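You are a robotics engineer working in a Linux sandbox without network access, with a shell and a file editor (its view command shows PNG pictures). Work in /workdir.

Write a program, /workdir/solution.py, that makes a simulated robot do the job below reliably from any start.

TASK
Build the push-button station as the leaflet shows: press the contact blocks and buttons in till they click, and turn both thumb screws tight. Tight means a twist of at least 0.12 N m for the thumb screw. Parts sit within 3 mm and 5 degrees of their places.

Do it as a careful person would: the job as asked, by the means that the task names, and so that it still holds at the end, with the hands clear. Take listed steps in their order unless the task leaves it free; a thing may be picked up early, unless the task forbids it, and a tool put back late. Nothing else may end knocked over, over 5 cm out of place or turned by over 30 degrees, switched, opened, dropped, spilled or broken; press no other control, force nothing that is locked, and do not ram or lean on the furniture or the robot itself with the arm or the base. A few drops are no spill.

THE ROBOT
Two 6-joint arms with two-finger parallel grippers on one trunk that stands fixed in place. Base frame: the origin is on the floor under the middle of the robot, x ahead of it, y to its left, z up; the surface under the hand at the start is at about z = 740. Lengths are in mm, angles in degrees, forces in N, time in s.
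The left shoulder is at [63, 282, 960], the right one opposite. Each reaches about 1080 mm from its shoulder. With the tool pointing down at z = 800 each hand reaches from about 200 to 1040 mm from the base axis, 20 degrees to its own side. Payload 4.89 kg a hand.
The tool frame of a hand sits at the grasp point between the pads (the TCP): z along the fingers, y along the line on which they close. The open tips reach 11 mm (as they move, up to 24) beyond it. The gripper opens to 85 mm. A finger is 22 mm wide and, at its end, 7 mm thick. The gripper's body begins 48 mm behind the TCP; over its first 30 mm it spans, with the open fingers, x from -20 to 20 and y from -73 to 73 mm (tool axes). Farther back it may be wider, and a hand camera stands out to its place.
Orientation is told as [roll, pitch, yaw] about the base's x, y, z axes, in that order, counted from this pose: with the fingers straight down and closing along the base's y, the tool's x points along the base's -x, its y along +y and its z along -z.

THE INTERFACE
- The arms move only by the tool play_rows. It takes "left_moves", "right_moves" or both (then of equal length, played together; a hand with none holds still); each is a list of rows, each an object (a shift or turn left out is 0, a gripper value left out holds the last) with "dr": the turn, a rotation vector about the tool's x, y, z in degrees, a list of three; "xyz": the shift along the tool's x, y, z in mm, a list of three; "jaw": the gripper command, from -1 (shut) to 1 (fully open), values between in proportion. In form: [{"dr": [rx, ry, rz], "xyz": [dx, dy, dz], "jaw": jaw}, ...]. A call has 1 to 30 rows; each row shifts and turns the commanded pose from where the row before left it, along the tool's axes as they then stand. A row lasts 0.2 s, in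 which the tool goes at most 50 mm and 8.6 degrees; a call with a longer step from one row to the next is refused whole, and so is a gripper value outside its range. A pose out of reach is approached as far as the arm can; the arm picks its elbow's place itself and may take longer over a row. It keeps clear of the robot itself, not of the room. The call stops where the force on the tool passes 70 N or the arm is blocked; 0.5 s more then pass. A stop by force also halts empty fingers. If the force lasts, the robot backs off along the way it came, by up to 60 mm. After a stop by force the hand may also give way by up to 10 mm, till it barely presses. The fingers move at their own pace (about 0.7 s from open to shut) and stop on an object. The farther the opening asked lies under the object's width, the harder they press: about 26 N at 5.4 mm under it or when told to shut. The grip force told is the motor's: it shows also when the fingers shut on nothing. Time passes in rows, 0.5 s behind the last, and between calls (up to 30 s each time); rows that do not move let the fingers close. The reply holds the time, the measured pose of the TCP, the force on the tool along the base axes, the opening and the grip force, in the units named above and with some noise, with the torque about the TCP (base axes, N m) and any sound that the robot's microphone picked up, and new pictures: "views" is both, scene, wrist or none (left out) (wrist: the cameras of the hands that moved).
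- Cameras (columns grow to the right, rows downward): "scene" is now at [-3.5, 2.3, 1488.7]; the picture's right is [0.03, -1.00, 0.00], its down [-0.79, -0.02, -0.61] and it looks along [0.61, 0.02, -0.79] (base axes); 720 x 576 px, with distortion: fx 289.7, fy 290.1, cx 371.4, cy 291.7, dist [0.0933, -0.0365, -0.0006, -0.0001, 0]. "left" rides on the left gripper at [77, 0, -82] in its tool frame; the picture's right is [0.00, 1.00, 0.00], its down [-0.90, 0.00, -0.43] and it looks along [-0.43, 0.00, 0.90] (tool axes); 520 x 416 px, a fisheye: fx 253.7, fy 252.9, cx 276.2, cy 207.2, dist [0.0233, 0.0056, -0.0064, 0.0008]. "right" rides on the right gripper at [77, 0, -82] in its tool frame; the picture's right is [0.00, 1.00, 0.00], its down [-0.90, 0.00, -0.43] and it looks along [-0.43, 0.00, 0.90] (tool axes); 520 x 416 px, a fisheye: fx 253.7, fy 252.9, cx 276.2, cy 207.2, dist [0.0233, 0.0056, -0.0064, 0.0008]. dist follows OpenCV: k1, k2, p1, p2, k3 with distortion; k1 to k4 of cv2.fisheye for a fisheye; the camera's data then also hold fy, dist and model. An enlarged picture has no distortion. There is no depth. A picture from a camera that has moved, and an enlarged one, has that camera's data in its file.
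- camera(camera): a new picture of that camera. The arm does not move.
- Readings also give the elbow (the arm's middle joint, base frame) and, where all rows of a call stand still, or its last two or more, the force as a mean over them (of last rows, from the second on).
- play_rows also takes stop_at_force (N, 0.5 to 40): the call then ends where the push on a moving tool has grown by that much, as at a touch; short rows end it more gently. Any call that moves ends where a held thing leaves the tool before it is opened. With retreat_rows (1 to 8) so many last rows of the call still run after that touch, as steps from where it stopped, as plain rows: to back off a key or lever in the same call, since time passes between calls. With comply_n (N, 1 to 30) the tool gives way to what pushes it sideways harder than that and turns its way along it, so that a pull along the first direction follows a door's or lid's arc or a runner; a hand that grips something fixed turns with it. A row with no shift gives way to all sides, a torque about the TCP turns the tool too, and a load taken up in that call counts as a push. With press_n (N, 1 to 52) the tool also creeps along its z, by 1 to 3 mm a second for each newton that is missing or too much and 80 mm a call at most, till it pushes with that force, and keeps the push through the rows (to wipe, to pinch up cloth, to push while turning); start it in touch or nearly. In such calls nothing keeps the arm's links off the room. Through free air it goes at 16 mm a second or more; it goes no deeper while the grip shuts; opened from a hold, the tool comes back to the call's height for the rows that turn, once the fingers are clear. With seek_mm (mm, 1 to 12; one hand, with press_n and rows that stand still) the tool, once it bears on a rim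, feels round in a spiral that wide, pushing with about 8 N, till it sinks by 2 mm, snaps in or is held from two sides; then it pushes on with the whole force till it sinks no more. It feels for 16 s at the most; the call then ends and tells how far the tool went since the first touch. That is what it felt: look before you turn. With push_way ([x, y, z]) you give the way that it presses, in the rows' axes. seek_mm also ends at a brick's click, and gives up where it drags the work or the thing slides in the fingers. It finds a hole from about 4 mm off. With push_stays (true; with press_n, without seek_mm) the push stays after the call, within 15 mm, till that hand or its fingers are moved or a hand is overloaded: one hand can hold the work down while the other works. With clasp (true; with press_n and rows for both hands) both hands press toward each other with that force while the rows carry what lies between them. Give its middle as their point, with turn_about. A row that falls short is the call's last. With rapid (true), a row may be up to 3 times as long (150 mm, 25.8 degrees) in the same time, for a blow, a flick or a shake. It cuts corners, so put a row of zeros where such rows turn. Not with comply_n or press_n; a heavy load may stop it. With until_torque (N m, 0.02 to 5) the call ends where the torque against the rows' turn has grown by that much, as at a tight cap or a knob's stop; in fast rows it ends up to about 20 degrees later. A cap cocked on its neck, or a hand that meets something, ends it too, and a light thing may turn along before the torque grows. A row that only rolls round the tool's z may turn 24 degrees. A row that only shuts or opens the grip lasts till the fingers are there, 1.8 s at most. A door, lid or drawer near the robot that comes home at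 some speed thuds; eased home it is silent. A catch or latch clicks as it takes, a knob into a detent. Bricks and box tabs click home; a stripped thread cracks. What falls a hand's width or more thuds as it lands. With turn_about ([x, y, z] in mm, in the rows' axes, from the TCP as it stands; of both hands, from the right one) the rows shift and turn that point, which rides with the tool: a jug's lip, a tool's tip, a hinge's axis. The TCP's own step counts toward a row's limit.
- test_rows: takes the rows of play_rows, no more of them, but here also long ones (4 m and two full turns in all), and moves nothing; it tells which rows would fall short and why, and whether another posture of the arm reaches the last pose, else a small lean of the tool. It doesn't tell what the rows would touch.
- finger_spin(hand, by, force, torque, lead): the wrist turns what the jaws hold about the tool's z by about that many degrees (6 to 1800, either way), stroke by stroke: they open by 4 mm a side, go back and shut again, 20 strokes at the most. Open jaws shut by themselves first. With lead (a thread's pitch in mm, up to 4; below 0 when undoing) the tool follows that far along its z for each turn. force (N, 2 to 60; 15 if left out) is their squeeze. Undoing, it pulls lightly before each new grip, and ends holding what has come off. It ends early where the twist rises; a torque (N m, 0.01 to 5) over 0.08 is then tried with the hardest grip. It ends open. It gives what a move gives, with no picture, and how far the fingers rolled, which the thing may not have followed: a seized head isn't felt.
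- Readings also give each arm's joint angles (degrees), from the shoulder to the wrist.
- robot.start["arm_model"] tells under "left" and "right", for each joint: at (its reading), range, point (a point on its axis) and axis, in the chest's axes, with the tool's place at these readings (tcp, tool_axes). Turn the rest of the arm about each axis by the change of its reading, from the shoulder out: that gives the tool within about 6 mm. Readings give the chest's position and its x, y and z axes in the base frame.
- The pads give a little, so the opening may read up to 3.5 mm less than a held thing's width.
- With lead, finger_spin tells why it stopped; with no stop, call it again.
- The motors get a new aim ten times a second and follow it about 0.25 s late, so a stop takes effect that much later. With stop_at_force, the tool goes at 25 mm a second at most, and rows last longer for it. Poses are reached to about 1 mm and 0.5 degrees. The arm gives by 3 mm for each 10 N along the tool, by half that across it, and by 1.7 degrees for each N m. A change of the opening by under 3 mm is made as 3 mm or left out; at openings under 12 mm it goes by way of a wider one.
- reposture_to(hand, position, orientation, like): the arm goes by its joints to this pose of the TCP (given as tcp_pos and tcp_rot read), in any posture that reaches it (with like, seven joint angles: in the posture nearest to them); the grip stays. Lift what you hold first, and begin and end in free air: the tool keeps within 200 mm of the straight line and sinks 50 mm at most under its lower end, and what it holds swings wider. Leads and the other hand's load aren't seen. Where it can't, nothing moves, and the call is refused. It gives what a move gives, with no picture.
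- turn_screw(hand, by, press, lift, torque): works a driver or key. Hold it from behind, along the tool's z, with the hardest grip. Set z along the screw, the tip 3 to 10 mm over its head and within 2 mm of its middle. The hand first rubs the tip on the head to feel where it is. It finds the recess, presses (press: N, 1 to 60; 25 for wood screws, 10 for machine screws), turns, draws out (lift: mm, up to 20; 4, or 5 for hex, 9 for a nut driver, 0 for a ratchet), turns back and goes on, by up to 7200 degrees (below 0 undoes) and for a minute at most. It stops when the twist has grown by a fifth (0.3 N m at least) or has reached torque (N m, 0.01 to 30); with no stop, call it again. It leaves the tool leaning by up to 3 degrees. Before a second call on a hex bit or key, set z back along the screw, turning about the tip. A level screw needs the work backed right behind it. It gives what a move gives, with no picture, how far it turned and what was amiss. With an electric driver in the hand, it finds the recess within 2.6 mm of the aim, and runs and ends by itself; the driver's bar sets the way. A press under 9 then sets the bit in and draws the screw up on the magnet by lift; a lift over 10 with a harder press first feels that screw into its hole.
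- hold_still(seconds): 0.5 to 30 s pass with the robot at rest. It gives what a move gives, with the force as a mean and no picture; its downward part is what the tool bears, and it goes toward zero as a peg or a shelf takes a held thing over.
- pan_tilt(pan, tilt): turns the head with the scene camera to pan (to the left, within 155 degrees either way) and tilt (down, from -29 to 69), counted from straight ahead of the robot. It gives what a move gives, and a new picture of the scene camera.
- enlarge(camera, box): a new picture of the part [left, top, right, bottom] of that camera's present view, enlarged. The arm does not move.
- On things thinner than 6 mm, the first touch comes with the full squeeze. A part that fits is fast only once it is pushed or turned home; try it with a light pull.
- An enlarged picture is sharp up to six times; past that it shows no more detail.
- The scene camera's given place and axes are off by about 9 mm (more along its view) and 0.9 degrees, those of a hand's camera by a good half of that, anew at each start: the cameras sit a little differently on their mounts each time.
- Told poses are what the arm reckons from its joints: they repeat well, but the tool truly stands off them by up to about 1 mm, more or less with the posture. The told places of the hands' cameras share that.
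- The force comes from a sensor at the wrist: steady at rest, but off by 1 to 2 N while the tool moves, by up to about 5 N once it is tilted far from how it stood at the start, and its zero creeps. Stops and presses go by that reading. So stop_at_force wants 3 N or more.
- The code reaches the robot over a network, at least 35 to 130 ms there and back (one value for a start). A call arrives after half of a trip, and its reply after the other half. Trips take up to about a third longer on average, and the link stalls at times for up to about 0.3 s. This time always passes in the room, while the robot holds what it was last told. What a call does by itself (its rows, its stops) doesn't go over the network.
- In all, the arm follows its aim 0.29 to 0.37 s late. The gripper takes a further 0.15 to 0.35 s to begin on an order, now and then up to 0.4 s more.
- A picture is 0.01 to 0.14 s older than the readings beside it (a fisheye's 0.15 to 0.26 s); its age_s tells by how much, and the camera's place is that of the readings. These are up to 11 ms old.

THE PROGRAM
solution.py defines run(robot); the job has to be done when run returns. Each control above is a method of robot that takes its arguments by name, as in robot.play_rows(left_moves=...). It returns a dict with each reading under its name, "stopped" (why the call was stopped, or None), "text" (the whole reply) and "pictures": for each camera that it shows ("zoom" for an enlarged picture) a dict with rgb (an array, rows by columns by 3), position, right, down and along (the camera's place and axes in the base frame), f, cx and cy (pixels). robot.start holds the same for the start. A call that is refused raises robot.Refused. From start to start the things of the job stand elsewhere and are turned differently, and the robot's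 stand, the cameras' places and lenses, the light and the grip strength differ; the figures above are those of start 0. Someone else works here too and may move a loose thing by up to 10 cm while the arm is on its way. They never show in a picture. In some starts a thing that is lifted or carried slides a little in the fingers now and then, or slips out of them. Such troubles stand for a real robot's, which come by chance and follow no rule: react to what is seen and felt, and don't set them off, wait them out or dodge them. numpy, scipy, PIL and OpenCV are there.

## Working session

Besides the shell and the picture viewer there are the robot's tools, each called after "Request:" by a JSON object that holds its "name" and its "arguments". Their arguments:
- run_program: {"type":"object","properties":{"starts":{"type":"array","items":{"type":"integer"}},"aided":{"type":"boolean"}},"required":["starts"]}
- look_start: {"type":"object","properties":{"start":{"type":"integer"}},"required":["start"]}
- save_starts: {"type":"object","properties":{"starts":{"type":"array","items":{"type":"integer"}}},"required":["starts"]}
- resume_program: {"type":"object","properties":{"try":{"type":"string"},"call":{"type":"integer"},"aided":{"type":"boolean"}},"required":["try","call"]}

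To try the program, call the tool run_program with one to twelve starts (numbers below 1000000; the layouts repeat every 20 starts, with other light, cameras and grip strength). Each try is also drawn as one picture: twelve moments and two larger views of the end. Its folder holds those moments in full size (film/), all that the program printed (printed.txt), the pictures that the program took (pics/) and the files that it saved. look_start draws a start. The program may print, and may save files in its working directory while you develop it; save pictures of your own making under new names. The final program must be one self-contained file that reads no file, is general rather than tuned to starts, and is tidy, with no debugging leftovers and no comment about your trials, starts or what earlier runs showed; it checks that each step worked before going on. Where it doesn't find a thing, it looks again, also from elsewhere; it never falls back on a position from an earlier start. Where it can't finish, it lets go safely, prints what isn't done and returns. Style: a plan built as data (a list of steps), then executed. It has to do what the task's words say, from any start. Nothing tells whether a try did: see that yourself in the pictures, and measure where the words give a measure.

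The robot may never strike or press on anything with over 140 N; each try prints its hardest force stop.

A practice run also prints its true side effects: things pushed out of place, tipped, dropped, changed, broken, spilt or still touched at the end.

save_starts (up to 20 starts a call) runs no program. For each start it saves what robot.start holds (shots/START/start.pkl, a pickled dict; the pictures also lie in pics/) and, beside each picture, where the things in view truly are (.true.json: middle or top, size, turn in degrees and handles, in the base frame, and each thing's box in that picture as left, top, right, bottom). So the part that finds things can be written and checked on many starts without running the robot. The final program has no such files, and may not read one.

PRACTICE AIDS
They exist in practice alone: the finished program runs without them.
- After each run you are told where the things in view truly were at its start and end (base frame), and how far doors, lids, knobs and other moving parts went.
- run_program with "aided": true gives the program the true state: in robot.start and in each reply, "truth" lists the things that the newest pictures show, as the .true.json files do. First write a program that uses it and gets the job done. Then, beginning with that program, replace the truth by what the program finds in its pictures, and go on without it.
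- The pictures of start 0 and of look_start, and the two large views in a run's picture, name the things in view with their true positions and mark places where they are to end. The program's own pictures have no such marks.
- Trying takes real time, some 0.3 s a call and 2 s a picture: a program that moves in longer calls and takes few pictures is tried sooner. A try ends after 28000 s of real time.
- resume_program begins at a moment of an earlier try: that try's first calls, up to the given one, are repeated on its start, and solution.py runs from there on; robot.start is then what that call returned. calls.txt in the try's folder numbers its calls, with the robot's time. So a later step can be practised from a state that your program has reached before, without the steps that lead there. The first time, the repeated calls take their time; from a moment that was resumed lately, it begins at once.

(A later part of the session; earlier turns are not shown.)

```bash
cd /workdir; cat dev/p5_job.py; cat dev/hook.py
```

```text
# ---------------------------------------------------------------- the steps

TIGHT, THREAD = 0.22, 0.8
ATTEMPTS = 20

Step = namedtuple("Step", "title action kind place joint", defaults=(None, None, None))
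# Heights of a part above its place. hover: where it is lined up; mouth: where it meets the rim;
# guided: below this it may feel round for the way in; slack: where it comes to rest before it is secured.
Joint = namedtuple("Joint", "hover mouth guided slack yaws secure")


def get_ready(bench, step):
    """Finds the parts and learns how the three cameras sit."""
    bench.things = []
    bench.survey()
    targets = [bench.station, next((thing for thing in bench.things if thing.kind is LID), bench.station)]
    targets = min((targets, targets[::-1]), key=lambda pair: max(hand.span(t.middle) for hand, t in zip(bench.hands, pair)))
    found = [bench.calibrate(hand, target) for hand, target in zip(bench.hands, targets)]
    clear_away(bench, step)
    bench.head.correct(found)
    bench.things = list({thing.kind: thing for thing in found}.values())
    bench.station = next(thing for thing in found if thing.kind is not LID)


def sight_station(bench, hand, view, station=None):
    """The station's exact pose in this view."""
    covers, station = hand.held.shape if hand.load else (), station or bench.station
    poses = [station.pose @ Pose(R=turn(Z * yaw)) for yaw in (-2, 0, 2)]
    _, start = search([view], station.kind.shape, poses, 9, covers)[0]
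    found = refitted([view], Thing(station.kind, start), covers, ON_LEVEL, 2.0)
    if found.score < 0.3:
        raise Setback("the station is not where it was seen")
    bench.replace(bench.station, Thing(bench.station.kind, level(*found.pose.p[:2], TABLE, found.pose.yaw)))
    return found.pose


def places_for(step):
    """A part's place in the station's frame, in each of the turns in which it may go in."""
    return [step.place @ Pose(R=turn(Z * yaw)) for yaw in step.joint.yaws]


def hover(bench, hand, step, anew=False):
    """Takes the hand above a part's place (anew: from another side); returns that place, turned to suit the hand.

    The lid is held aside, over the table, so that the camera sees past it to the base.
    """
    bench.park(bench.other(hand))
    tools = [hand.load.pose.inverse()] if hand.load else [tool_at(step.kind.grips[0], flip=flip) for flip in (0, 180)]
    asides = (-95, 95) if hand.load and step.kind is LID else (0,)
    places, options, costs = [], [], []
    for tool, place, aside in itertools.product(tools, places_for(step), asides):
        goal = bench.station.pose @ place @ tool
        above = hand.within_span((goal @ Pose(Y * aside)).shifted(Z * step.joint.hover))
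        places.append(place)
        options.append([above, goal.shifted(Z * step.joint.mouth)])
        costs.append(length(above.p - hand.pose.p) / 2 + 10 * max(beyond(bench.edge, above.p) + 50, 0)
                     + 300 * (anew and abs(wrap(goal.yaw - hand.pose.yaw)) < 60))
    return places[bench.go(hand, options, None if hand.load else step.kind.grips[0].width + 10, bench.station, costs)]


def look_at_place(bench, hand, step):
    middle = (bench.station.pose @ step.place)(step.kind.middle)
    if hand.load:
        middle = (middle + hand.held.middle) / 2
    return hand.look(middle, 100 + step.kind.size * 1.3)


def insert(bench, hand, step):
    """Lines the held part up with its place and lowers it in as far as it goes freely."""
    joint, bench.link.sounds = step.joint, ""
    place = hover(bench, hand, step)
    view = look_at_place(bench, hand, step)
    hand.check_load(view)
    goal = sight_station(bench, hand, view) @ place @ hand.load.pose.inverse()
    if lean_of(goal) > 25:
        bench.set_down(hand)
        raise Setback(f"the {step.kind.name} sits too askew in the fingers")
    hand.follow([goal.shifted(Z * min(joint.mouth + 20, joint.hover))], step=20)
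    if hand.feel(goal.shifted(Z * (joint.mouth + 3))) > 3:
        raise Setback(f"the {step.kind.name} met something on its way in")
    hand.follow([goal.shifted(Z * (joint.mouth + 3))], within=0.4, step=10)
    hand.feel(goal.shifted(Z * -2), step=2)

    def height():
        return hand.pose.p[2] - goal.p[2]

    entered = joint.slack + max(1.6, (joint.mouth - joint.slack) / 4)
    if entered < height() < joint.guided and not bench.link.clicked:
        hand.press(7, seek=3)
    if entered < height() and not bench.link.clicked:
        raise Setback(f"the {step.kind.name} did not go in")


def misfit(bench, hand, step):
    """Looks how a part sits: (mm aside, mm too high, degrees askew)."""
    view = look_at_place(bench, hand, step)
    if hand.load:
        hand.check_load(view)
        home, part = sight_station(bench, hand, view) @ step.place, hand.held
    else:
        sight = sight_station(bench, hand, view, Thing(assembled(bench.fitted + [(step.kind, step.place)]), bench.station.pose))
        home = (bench.station.pose if step.kind is LID else sight) @ step.place
        covers = covers_near([Thing(bench.station.kind, sight)], home.p) if step.kind is not LID else ()
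        parts = [refitted([view], Thing(step.kind, home.shifted(Z * z)), covers, (0.5, 0.5, 3, 2, 2, 2), 2.0)
                 for z in (0, step.joint.slack + 3)]
        part = max(parts, key=lambda thing: thing.score)
        if part.score < SURE:
            raise Setback(f"the {step.kind.name} is not in its place")
    offset = home.inverse() @ part.pose
    return length(offset.p[:2]), offset.p[2], np.degrees(np.arccos(min(offset.R[2, 2], 1)))


def sits(bench, hand, step, height):
    """Whether a part is in its place and at most so much too high. A free hand looks from up to three sides."""
    for look in range(1 if hand.load else 3):
        if not hand.load:
            hover(bench, hand, step, anew=look > 0)
        with contextlib.suppress(Setback):
            if np.less(misfit(bench, hand, step), (2.0, height, 4.0)).all():
                return True
    return False


def confirm(bench, hand, step):
    if not sits(bench, hand, step, 2.5):
        raise Setback(f"the {step.kind.name} does not sit right")


def snap_in(bench, hand, step):
    """Presses a part home till it clicks: in the grip, and failing that, with the shut finger tips on its top."""
    if hand.load:
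        hand.press(19)
        if not bench.link.clicked:
            hand.press(19, seek=3)
        if not bench.link.clicked and not sits(bench, hand, step, step.joint.slack + 2):
            raise Setback(f"the {step.kind.name} is stuck on the rim")
        hand.let_go()
    if not bench.link.clicked:
        if not sits(bench, hand, step, step.joint.slack + 3):
            raise Setback(f"the {step.kind.name} does not stand in its place")
        goal = Pose((bench.station.pose @ step.place)(Z * (step.kind.height + tip_of(0))), tool_axes(hand.pose.yaw))
        hand.shut()
        hand.follow([goal.shifted(Z * 8)], within=0.6, step=15)
        if hand.feel(goal.shifted(Z * -6), step=2) < 2:
            raise Setback(f"the finger tips did not meet the {step.kind.name}")
        hand.press(36)
        hand.back_off()
    if not bench.link.clicked:
        confirm(bench, hand, step)


def lay_on(bench, hand, step):
    if hand.load:
        hand.press(8)
        hand.let_go()
    confirm(bench, hand, step)


def tighten(bench, hand, step):
    """Turns a thumb screw down with the fingers till the twist is there."""
    if hand.load:
        hand.let_go()
    if not sits(bench, hand, step, step.joint.slack + 3):
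        raise Setback("the thumb screw is not in its hole")
    point = (bench.station.pose @ step.place @ tool_at(step.kind.grips[0])).p
    hand.follow([Pose(point + Z * 20, tool_axes(hand.pose.yaw))], within=0.6)
    if hand.feel(Pose(point, tool_axes(hand.pose.yaw))) > 2:
        raise Setback("the fingers did not get round the thumb screw")
    for _ in range(5):
        hand.follow([Pose(point, tool_axes(hand.pose.yaw))], within=0.6)
        stopped = bench.link.call("finger_spin", hand=hand.side, by=1080, torque=TIGHT, lead=THREAD)["stopped"]
        if stopped:
            break
    hand.back_off()
    if "torque asked" not in (stopped or ""):
        raise Setback(f"the thumb screw did not come tight: {stopped or 'it keeps turning'}")
    confirm(bench, hand, step)


def already_there(bench, hand, step):
    """Looks for a part that has ended up in or on the station; tells whether it stands in its place."""
    station, home = bench.station, Thing(step.kind, bench.station.pose @ step.place)
    bench.things = [thing for thing in bench.things if thing.kind is not step.kind or not station.near(thing.middle, 45)]
    missing = sum(thing.kind is step.kind for thing in bench.things) < bench.loose[step.kind]
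    stray = bench.locate(hand, step.kind, station.middle, 150, [home.pose])
    upright = stray and stray.pose.R[2, 2] > 0.9
    if not (upright and length(stray.middle - home.middle) < step.joint.slack + 6 if stray else missing):
        return False
    bench.replace(stray)
    if sits(bench, hand, step, step.joint.slack + 2):
        return True
    bench.replace(None, stray)
    return False


def fit_part(bench, step):
    """Fetches a part, puts it into its place, secures it and checks how it sits."""
    if bench.holder and bench.holder.grip.use == "fit" and not bench.measure(bench.holder, bench.station, 110):
        bench.set_down(bench.holder)
    if not bench.holder:
        bench.survey()
    point = (bench.station.pose @ step.place).p
    hand = bench.handiest(point)[0]
    if bench.holder or not bench.wary or not already_there(bench, hand, step):
        fitters = [hand] + [other for other in bench.hands if other.reaches(point)]
        hand = bench.fetch(step.kind, fitters, [bench.station.pose @ place for place in places_for(step)])
        insert(bench, hand, step)
    step.joint.secure(bench, hand, step)
    bench.add_to_station(step.kind, step.place)


def clear_away(bench, step):
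    if bench.holder:
        bench.set_down(bench.holder)
    for hand in bench.hands:
        bench.park(hand)


def recover(bench):
    """Frees the hands from whatever they touch, the empty one first."""
    for hand in sorted(bench.hands, key=lambda hand: hand.load is not None):
        if hand.load and not hand.holds():
            hand.load = None
        hand.leeway, hand.fumbles = UNSURE, hand.fumbles + 1
        if hand.pose.p[2] < TABLE + 130 or lean_of(hand.pose) > 30:
            hand.back_off(45)


SEAT = Joint(hover=45, mouth=4.3, guided=7, slack=1.2, yaws=(0, 180), secure=snap_in)
POSTS = Joint(hover=32, mouth=22, guided=25, slack=0, yaws=(0,), secure=lay_on)
BOSS = Joint(hover=42, mouth=16, guided=13.8, slack=4.8, yaws=range(0, 360, 45), secure=tighten)
BORE = Joint(hover=46, mouth=14, guided=17, slack=1.2, yaws=(90, 270, 70, 110, 250, 290), secure=snap_in)

PLAN = [
    Step("finding the parts", get_ready),
    Step("first green contact block", fit_part, GREEN_BLOCK, Pose((SEATS[0], 0, FLOOR)), SEAT),
    Step("second green contact block", fit_part, GREEN_BLOCK, Pose((SEATS[1], 0, FLOOR)), SEAT),
    Step("third green contact block", fit_part, GREEN_BLOCK, Pose((SEATS[2], 0, FLOOR)), SEAT),
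    Step("red contact block", fit_part, RED_BLOCK, Pose((SEATS[3], 0, FLOOR)), SEAT),
    Step("lid", fit_part, LID, Pose((0, 0, RIM)), POSTS),
    Step("first thumb screw", fit_part, SCREW, Pose((HOLES[0], 0, DECK - 16)), BOSS),
    Step("second thumb screw", fit_part, SCREW, Pose((HOLES[1], 0, DECK - 16)), BOSS),
    Step("green button", fit_part, GREEN_BUTTON, Pose((SEATS[0], 0, DECK - 14)), BORE),
    Step("blue button", fit_part, BLUE_BUTTON, Pose((SEATS[1], 0, DECK - 14)), BORE),
    Step("white button", fit_part, WHITE_BUTTON, Pose((SEATS[2], 0, DECK - 14)), BORE),
    Step("mushroom button", fit_part, MUSHROOM, Pose((SEATS[3], 0, DECK - 14)), BORE),
    Step("taking the hands away", clear_away),
]


def carry_out(bench, step):
    """Tries a step till it has worked; tells whether it has."""
    bench.link.sounds = ""
    for attempt in range(ATTEMPTS):
        bench.wary = attempt > 0
        try:
            if bench.wary:
                recover(bench)
            step.action(bench, step)
            return True
        except Setback as setback:
            print(f"{step.title}: {setback}")
    return False


def run(robot):
    bench = Bench(robot, [step.kind for step in PLAN if step.kind])
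    for number, step in enumerate(PLAN):
        if not carry_out(bench, step):
            carry_out(bench, PLAN[-1])
            print("Not done:", ", ".join(step.title for step in PLAN[number:-1]) or step.title)
            return
    print("The station is built.")


# ================= dev only =================
import pickle as _pk, time as _tm, traceback as _tb, sys as _sys
_log=open('dbg.txt','w'); _B={}; _views=[]
def _d(*a):
    b=_B.get('link'); _log.write(f"{b.readings['clock'] if b else 0:.0f} v{_B.get('v','')} "+' '.join(map(str,a))+'\n'); _log.flush()
def _P(p): return f"{np.round(p.p,1).tolist()}/{np.round(turn_of(p.R),1).tolist()}"
def _T(t): return f"<{t.kind.name} t{np.degrees(np.arccos(np.clip(t.pose.R[2,2],-1,1))):.0f} {np.round(t.middle,1).tolist()} y{t.pose.yaw:.1f} s{t.score:.2f}>"
def _F(x):
    if isinstance(x,Thing): return _T(x)
    if isinstance(x,Pose): return _P(x)
    if isinstance(x,Hand): return x.side
    if isinstance(x,Kind): return x.name
    if isinstance(x,Step): return x.title
    if isinstance(x,(Bench,View)): return ''
    if isinstance(x,np.ndarray): return str(np.round(x,1).tolist())
    if isinstance(x,(float,np.floating)): return f'{x:.2f}'
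    if isinstance(x,(list,tuple)): return '['+' '.join(_F(y) for y in x[:14])+']'
    return str(x)
def _wrap(owner,name,after=None,args=True):
    f=getattr(owner,name) if owner else globals()[name]
    def g(*a,**k):
        t=_tm.process_time(); r=f(*a,**k)
        _d(name,' '.join(_F(x) for x in a) if args else '','->',_F(r),after(a,r) if after else '',f'({_tm.process_time()-t:.1f}s)' if _tm.process_time()-t>1 else '')
        return r
    if owner: setattr(owner,name,g)
    else: globals()[name]=g
_call=Link.call
def _c(self,control,**k):
    _B['link']=self; r=_call(self,control,**k)
    if control=='enlarge' and r.get('truth') is not None: _B['truth']=r['truth']
    if 'left the tool' in str(r.get('stopped')): _d('DROP at',r['left_tcp_pos'],r['right_tcp_pos'])
    if r.get('truth'): _B['truth']=r['truth']
    ex={a:b for a,b in r.items() if b and not a.startswith(('clock','text','pictures','truth','chest','head','left_','right_','left joints','right joints','taken','every','stopped in','left hand would','right hand would','hardest press','stops so far'))}
    if control=='test_rows' and 'short' in r['text']: _d('  test',r['text'][:150])
    if ex: _d('  ',control,{a:(b.split('; the commanded')[0].replace('the force on the tool changed by as much as was asked','touch')[-90:] if isinstance(b,str) else b) for a,b in ex.items()})
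    return r
Link.call=_c
_vi=View.__init__
def _v(self,picture,camera,tint,covers=(),edge=None):
    _vi(self,picture,camera,tint,covers,edge); b=_B.get('bench')
    self.rec=dict(n=len(_views),jpg=cv2.imencode('.png',picture['rgb'][...,::-1])[1],f=picture['f'],cx=picture['cx'],cy=picture['cy'],cam=(camera.p,camera.R),tint=tint,
      covers=[s.points for s in covers],truth=_B.get('truth'),clock=_B['link'].readings['clock'],fits=[],who=_sys._getframe(2).f_code.co_name,
      hands={h.side:((h.pose.p,h.pose.R),h.opening,(h.load.kind.name,h.grip.use,h.load.pose.p,h.load.pose.R,h.leeway) if h.load else None) for h in b.hands},fitted=len(b.fitted),things=[(t.kind.name,0,t.pose.p,t.pose.R,t.score) for t in b.things],edge=b.edge)
    _views.append(self.rec); _B['v']=self.rec['n']
View.__init__=_v
_lk=Thing.rated
def _rated(thing,views,covers=()):
    _lk(thing,views,covers)
    for view in views: view.rec['fits'].append((thing.kind.name,len(views),thing.pose.p,thing.pose.R,thing.score))
    return thing
Thing.rated=_rated
_bi=Bench.__init__
def _b(self,*a): _B['bench']=self; _bi(self,*a)
Bench.__init__=_b
_seen=[]
def _news(b):
    new=[t for t in b.things if not any(t is o for o in _seen)]; _seen[:]=b.things
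    miss=(Counter([STAND,LEAFLET])+b.loose)-Counter(t.kind for t in b.things)
    return (' '.join(_T(t) for t in new) if len(new)<5 else f'{len(new)} new, min score {min(t.score for t in new):.2f} odd '+' '.join(_T(t) for t in new if not np.allclose(t.pose.R[2],t.kind.rests[0].R[2],atol=0.02)))+f' clutter {len(b.clutter)} '+('MISSING '+str([k.name for k in miss.elements()]) if miss else '')
_wrap(Bench,'survey',lambda a,r:_news(a[0]))
_wrap(Bench,'measure'); _wrap(Bench,'calibrate',lambda a,r:_P(a[1].mount)); _wrap(Bench,'locate',lambda a,r:_tt(r)); _wrap(Bench,'hunt'); _wrap(Bench,'set_down')
def _L(h):
    l=h.load; z=l.pose.R[:,2]; return f"mid{np.round(l.middle,1).tolist()} pitch{np.degrees(np.arctan2(z[0],-z[2])):.1f}"
def _tr(h):
    T=_B.get('truth')
    if not T: return ''
    k=h.load.kind; c=h.held.pose((k.skin.min(axis=0)+k.skin.max(axis=0))/2)
    t=min(T,key=lambda t:length(np.array(t['centre'])-c)); return f"err{np.round(h.pose.R.T@(c-t['centre']),1).tolist()} truetilt {t['tilt']} vs {np.degrees(np.arccos(min(1,h.held.pose.R[2,2]))):.0f}"
def _tt(t):
    T=_B.get('truth')
    if not T or t is None: return ''
    k=t.kind; c=t.pose((k.skin.min(axis=0)+k.skin.max(axis=0))/2); u=min(T,key=lambda u:length(np.array(u['centre'])-c))
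    return f"true {u['name']} err{np.round(c-u['centre'],1).tolist()} tilt {u['tilt']}"
_wrap(Head,'correct',lambda a,r:_P(a[0].error),False)
_wrap(Hand,'take',lambda a,r:f'{a[0].side} {a[0].load.kind.name} {a[0].grip.use}{a[0].grip.width} {a[0].opening} {_L(a[0])} lean{lean_of(a[0].pose):.0f}',False); _wrap(Hand,'check_load',lambda a,r:_L(a[0])+f" s{max(f[4] for f in a[1].rec['fits']):.2f} "+_tr(a[0]))
_wrap(Hand,'feel',lambda a,r:np.round(a[0].pose.p-a[1].p,1),False); _wrap(Hand,'press',lambda a,r:np.round(a[0].pose.p,1))
_wrap(None,'sight_station',lambda a,r:f"s{a[2].rec['fits'][-1][4]:.2f}"); _wrap(None,'misfit'); _wrap(None,'carry_out')
_print=print
def print(*a): _d('!!',*a); _print(*a)
_run=run
def run(robot):
    try: _run(robot)
    except Exception: _d(_tb.format_exc()); _print('CRASH',_tb.format_exc()[-600:])
    finally: _pk.dump(_views,open('views.pkl','wb'))
_fit0=Bench.add_to_station
def _fit1(self,kind,place):
    _fit0(self,kind,place); T=_B.get('truth') or []; c=(self.station.pose@place)((kind.skin.min(axis=0)+kind.skin.max(axis=0))/2)
    if T: u=min(T,key=lambda u:length(np.array(u['centre'])-c)); _d('FITTED',kind.name,u['name'],np.round(u['centre']-c,1).tolist(),'tilt',u['tilt'])
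Bench.add_to_station=_fit1
```

```bash
cd /workdir; cp -r dev dev_bak026; cat dev/lib.py; echo ------; cat dev/t6.py; echo ------; cat dev/t9.py; echo ------; cat dev/t12.py; echo -----; cat dev/mkcases.py
```

```text
"""dev: executes the program parts in one namespace"""
import pickle, glob, json, time, os
from PIL import Image
_D='/workdir/dev/'
for _f in sorted(glob.glob(_D+'p[0-9]_*.py')): exec(compile(open(_f).read(),_f,'exec'))
def campose(p):
    A=np.column_stack([p['right'],p['down'],p['along']]); U,_,V=np.linalg.svd(A)
    return Pose(p['position'],U@V)
def draw(view, shapes, covers=(), size=None, r=1):
    im=np.clip(view.rgb*170/view.light,0,255).astype(np.uint8).copy()
    for sh in shapes:
        l=outline(view,sh,covers,spacing=4)
        for u,v in view.project(l.points): cv2.circle(im,(int(round(u)),int(round(v))),r,(255,0,255),-1)
    return im if size is None else cv2.resize(im,(size,int(size*im.shape[0]/im.shape[1])),interpolation=cv2.INTER_AREA)
def classes(view):
    cols=dict(green=(0,200,0),red=(230,0,0),blue=(0,0,255),yellow=(240,220,0),table=(150,110,70))
    im=sum(view.maps[k][...,None]*np.array(c) for k,c in cols.items())
    im=im+(view.maps['grey']-view.maps['black']-view.maps['white']).clip(0,1)[...,None]*110+view.maps['white'][...,None]*255
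    return im.clip(0,255).astype(np.uint8)
def sheet(ims,cols,out='/workdir/pics/m.png'):
    h=max(i.shape[0] for i in ims); w=max(i.shape[1] for i in ims)
    W=np.zeros((h*((len(ims)+cols-1)//cols),w*cols,3),np.uint8)
    for k,i in enumerate(ims): W[k//cols*h:k//cols*h+i.shape[0],k%cols*w:k%cols*w+i.shape[1]]=i
    Image.fromarray(W).save(out)
KINDS={k.name:k for k in [GREEN_BLOCK,RED_BLOCK,GREEN_BUTTON,BLUE_BUTTON,WHITE_BUTTON,MUSHROOM,SCREW,LID,BASE,STAND,LEAFLET]}
def loadviews(run):
    if not os.path.exists(run): run=glob.glob(f'/workdir/runs/{run}*')[0]
    return pickle.load(open(run+'/views.pkl','rb'))
def mkview(r):
    rgb=cv2.imdecode(r['jpg'],1)[...,::-1]
    return View(dict(rgb=rgb,f=r['f'],cx=r['cx'],cy=r['cy']),Pose(*r['cam']),r['tint'],[Solid(None,p) for p in r['covers']],r.get('edge') if len(r['covers']) else None)
def kindof(name,r):
    if name=='station': return assembled([(s.kind,s.place) for s in PLAN if s.kind][:r['fitted']])
    return KINDS[name]
def thingof(f,r):
    t=Thing(kindof(f[0],r),Pose(f[2],f[3])); t.score=f[4]; return t
def drawcovers(view,im):
    for s in view.covers:
        h=cv2.convexHull(np.clip(view.project(s.points),-1e4,1e4).astype(np.int32)); cv2.polylines(im,[h],True,(0,255,255),1)
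    return im
------
# offline: replay surveys.  t6.py globs ; prints missing / wrong things.  F=1: from scratch on first survey only
import sys,re; exec(open('/workdir/dev/lib.py').read())
exec(open('/workdir/dev/t5.py').read().split('def cases')[0].split('\n',2)[2])
class FakeHead:
    def look(s): return s.view
def replay(r,scratch=False):
    b=Bench.__new__(Bench); b.hands=[]; b.head=FakeHead(); b.head.view=mkview(r); b.doubts=[]
    steps=[s for s in PLAN if s.kind]; b.loose=Counter(s.kind for s in steps[r['fitted']:]); b.fitted=[(s.kind,s.place) for s in steps[:r['fitted']]]
    b.things=[thingof(f,r) for f in r['things']]
    b.station=next((t for t in b.things if t.kind.name=='station'),None)
    if scratch: b.things=[t for t in b.things if t.kind.name in('station','leaflet')]
    b.survey(); return b
def report(b,r):
    out=[]; miss=(Counter([STAND,LEAFLET])+b.loose)-Counter(t.kind for t in b.things)
    if miss: out.append('MISS '+str([k.name for k in miss.elements()]))
    for t in b.things:
        if t.kind.grips:
            T=[u for u in r['truth'] if u['name']==tname(t.kind)]
            u=min(T,key=lambda u:length(centre(t)-u['centre'])) if T else None
            if u is None or length(centre(t)-u['centre'])>30: out.append(f'FALSE {t.kind.name} {np.round(t.middle)} s{t.score:.2f}')
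            elif abs(tilt(t)-u['tilt'])>20: out.append(f'TILT {t.kind.name} {tilt(t):.0f} vs {u["tilt"]} s{t.score:.2f}')
    return out
if __name__=='__main__':
  for d in sorted(sum([glob.glob(f'/workdir/runs/{a}') for a in sys.argv[1:]],[])):
    V=loadviews(d); last=None; S=[r for r in V if r['who']=='survey']
    for r in (S[:1] if os.environ.get('F') else S[:int(os.environ.get('N',18))]):
        t0=time.time(); b=replay(r,True); out=report(b,r)
        sc={t.kind.name:round(t.score,2) for t in b.things if t.kind in(STAND,WHITE_BUTTON,LEAFLET)}
        if os.environ.get('F') or (out and out!=last): print(d.split('/')[-1],r['n'],r['fitted'],out,sc,'clutter',len(b.clutter),f'{time.time()-t0:.0f}s',flush=True)
        last=out
------
# locate benchmark on the cached cases: t9.py kindword [part k/n]
import sys; exec(open('/workdir/dev/t5.py').read().split("if __name__")[0])
C=[c for c in pickle.load(open('/workdir/pics/cases.pkl','rb')) if sys.argv[1] in c['kind']]
if os.environ.get('R'): C=[c for c in C if (c['rad']>100)==(os.environ['R']=='w')]
C=[c for c in C if not (c['d']=='025_start0' and c['n']>100)]
k,n=map(int,sys.argv[2].split('/')) if len(sys.argv)>2 else (0,1)
for c in C[k::n]:
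    kind=KINDS[c['kind']]; u=c['u']; views=[mkview(r) for r in c['rs']]; r=c['rs'][-1]; known=[thingof(f,r) for f in r['things']]
    fk=copy.copy(kind); fk.shape=[*kind.shape,*kind.facets]
    t0=time.time(); f=find_anyhow(views,kind,c['pt'],c['rad'],known,r['edge'] if r.get('edge') is not None else np.array([[-1,0,280.]])); dt=time.time()-t0
    if c.get('true'):
        cov=covers_near(known,np.array(u['centre']),45); t=refitted(views,Thing(fk,Pose(*c['true'])),cov,(1,1,1,3,3,3),2)
        f=f and Thing(fk,f.pose).rated(views,cov)
        ang=f and min(length(turn_of(t.pose.R.T@f.pose.R@turn(Z*a))) for a in(0,180)); box_=f and min(length(turn_of(t.pose.R.T@f.pose.R@turn(a))) for a in(0*Z,180*Z,180*X,180*Y))
        print('ok ' if f and ang<10 else 'box' if f and box_<10 else 'BAD',c['d'],c['n'],int(c['rad']),f'true s{t.score:.2f} sup{t.support():.2f}',f and f'found s{f.score:.2f} sup{f.support():.2f} ang{ang:.0f} d{length(f.middle-t.middle):.1f}',f'{dt:.0f}s',flush=True)
    else:
        ok=f is not None and length(centre(f)-u['centre'])<3.5 and abs(tilt(f)-u['tilt'])<8
        print('ok ' if ok else 'BAD',c['d'],c['n'],kind.name,int(c['rad']),(u['centre'],u['tilt']),f and (np.round(centre(f)-u['centre'],1).tolist(),round(tilt(f)),round(f.score,2)),f'{dt:.0f}s',flush=True)
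------
# crops of survey views round true things: t12.py name run:n ...
import sys; exec(open('/workdir/dev/lib.py').read())
ims=[]
for a in sys.argv[2:]:
    d,n=a.split(':'); r=loadviews('/workdir/runs/'+d)[int(n)]; v=mkview(r); known=[thingof(f,r) for f in r['things']]
    for u in r['truth']:
        if sys.argv[1] in u['name'] and u['tilt']>30:
            c=np.array(u['centre']); uv=v.project(c).astype(int); h=40
            fs=[(f[0],round(f[4],2)) for f in r['fits'] if length(thingof(f,r).middle-c)<25]
            print(a,u['centre'],u['tilt'],round(v.scale(c),2),fs)
            for im in (draw(v,[]),classes(v)):
                ims.append(cv2.resize(np.pad(im,((h,h),(h,h),(0,0)))[uv[1]:uv[1]+2*h,uv[0]:uv[0]+2*h],(230,230),interpolation=cv2.INTER_CUBIC))
sheet(ims,6)
-----
# collects locate cases (three views + truth) into pics/cases.pkl
exec(open('/workdir/dev/t5.py').read().split("if __name__")[0])
out=[]
for d in sorted(sum([glob.glob(f'/workdir/runs/{a}') for a in sys.argv[1:]],[])):
    for n,V,kind,pt,rad,known,T in cases(d):
        st=next(t for t in known if t.kind.name=='station')
        if not T: continue
        u=T[0]; off=st.pose.inverse()(np.array(u['centre']))
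        odd=abs(off[0])<135 and abs(off[1])<48
        rs=[{k:v for k,v in V[k].items() if k not in('fits',)} for k in (n-2,n-1,n)]
        if odd: out.append(dict(d=d.split('/')[-1],n=n,kind=kind.name,pt=pt,rad=rad,rs=rs,u=u))
pickle.dump(out,open('/workdir/pics/cases.pkl','wb'))
print(len(out),Counter((c['kind'],c['rad']>100) for c in out))
```

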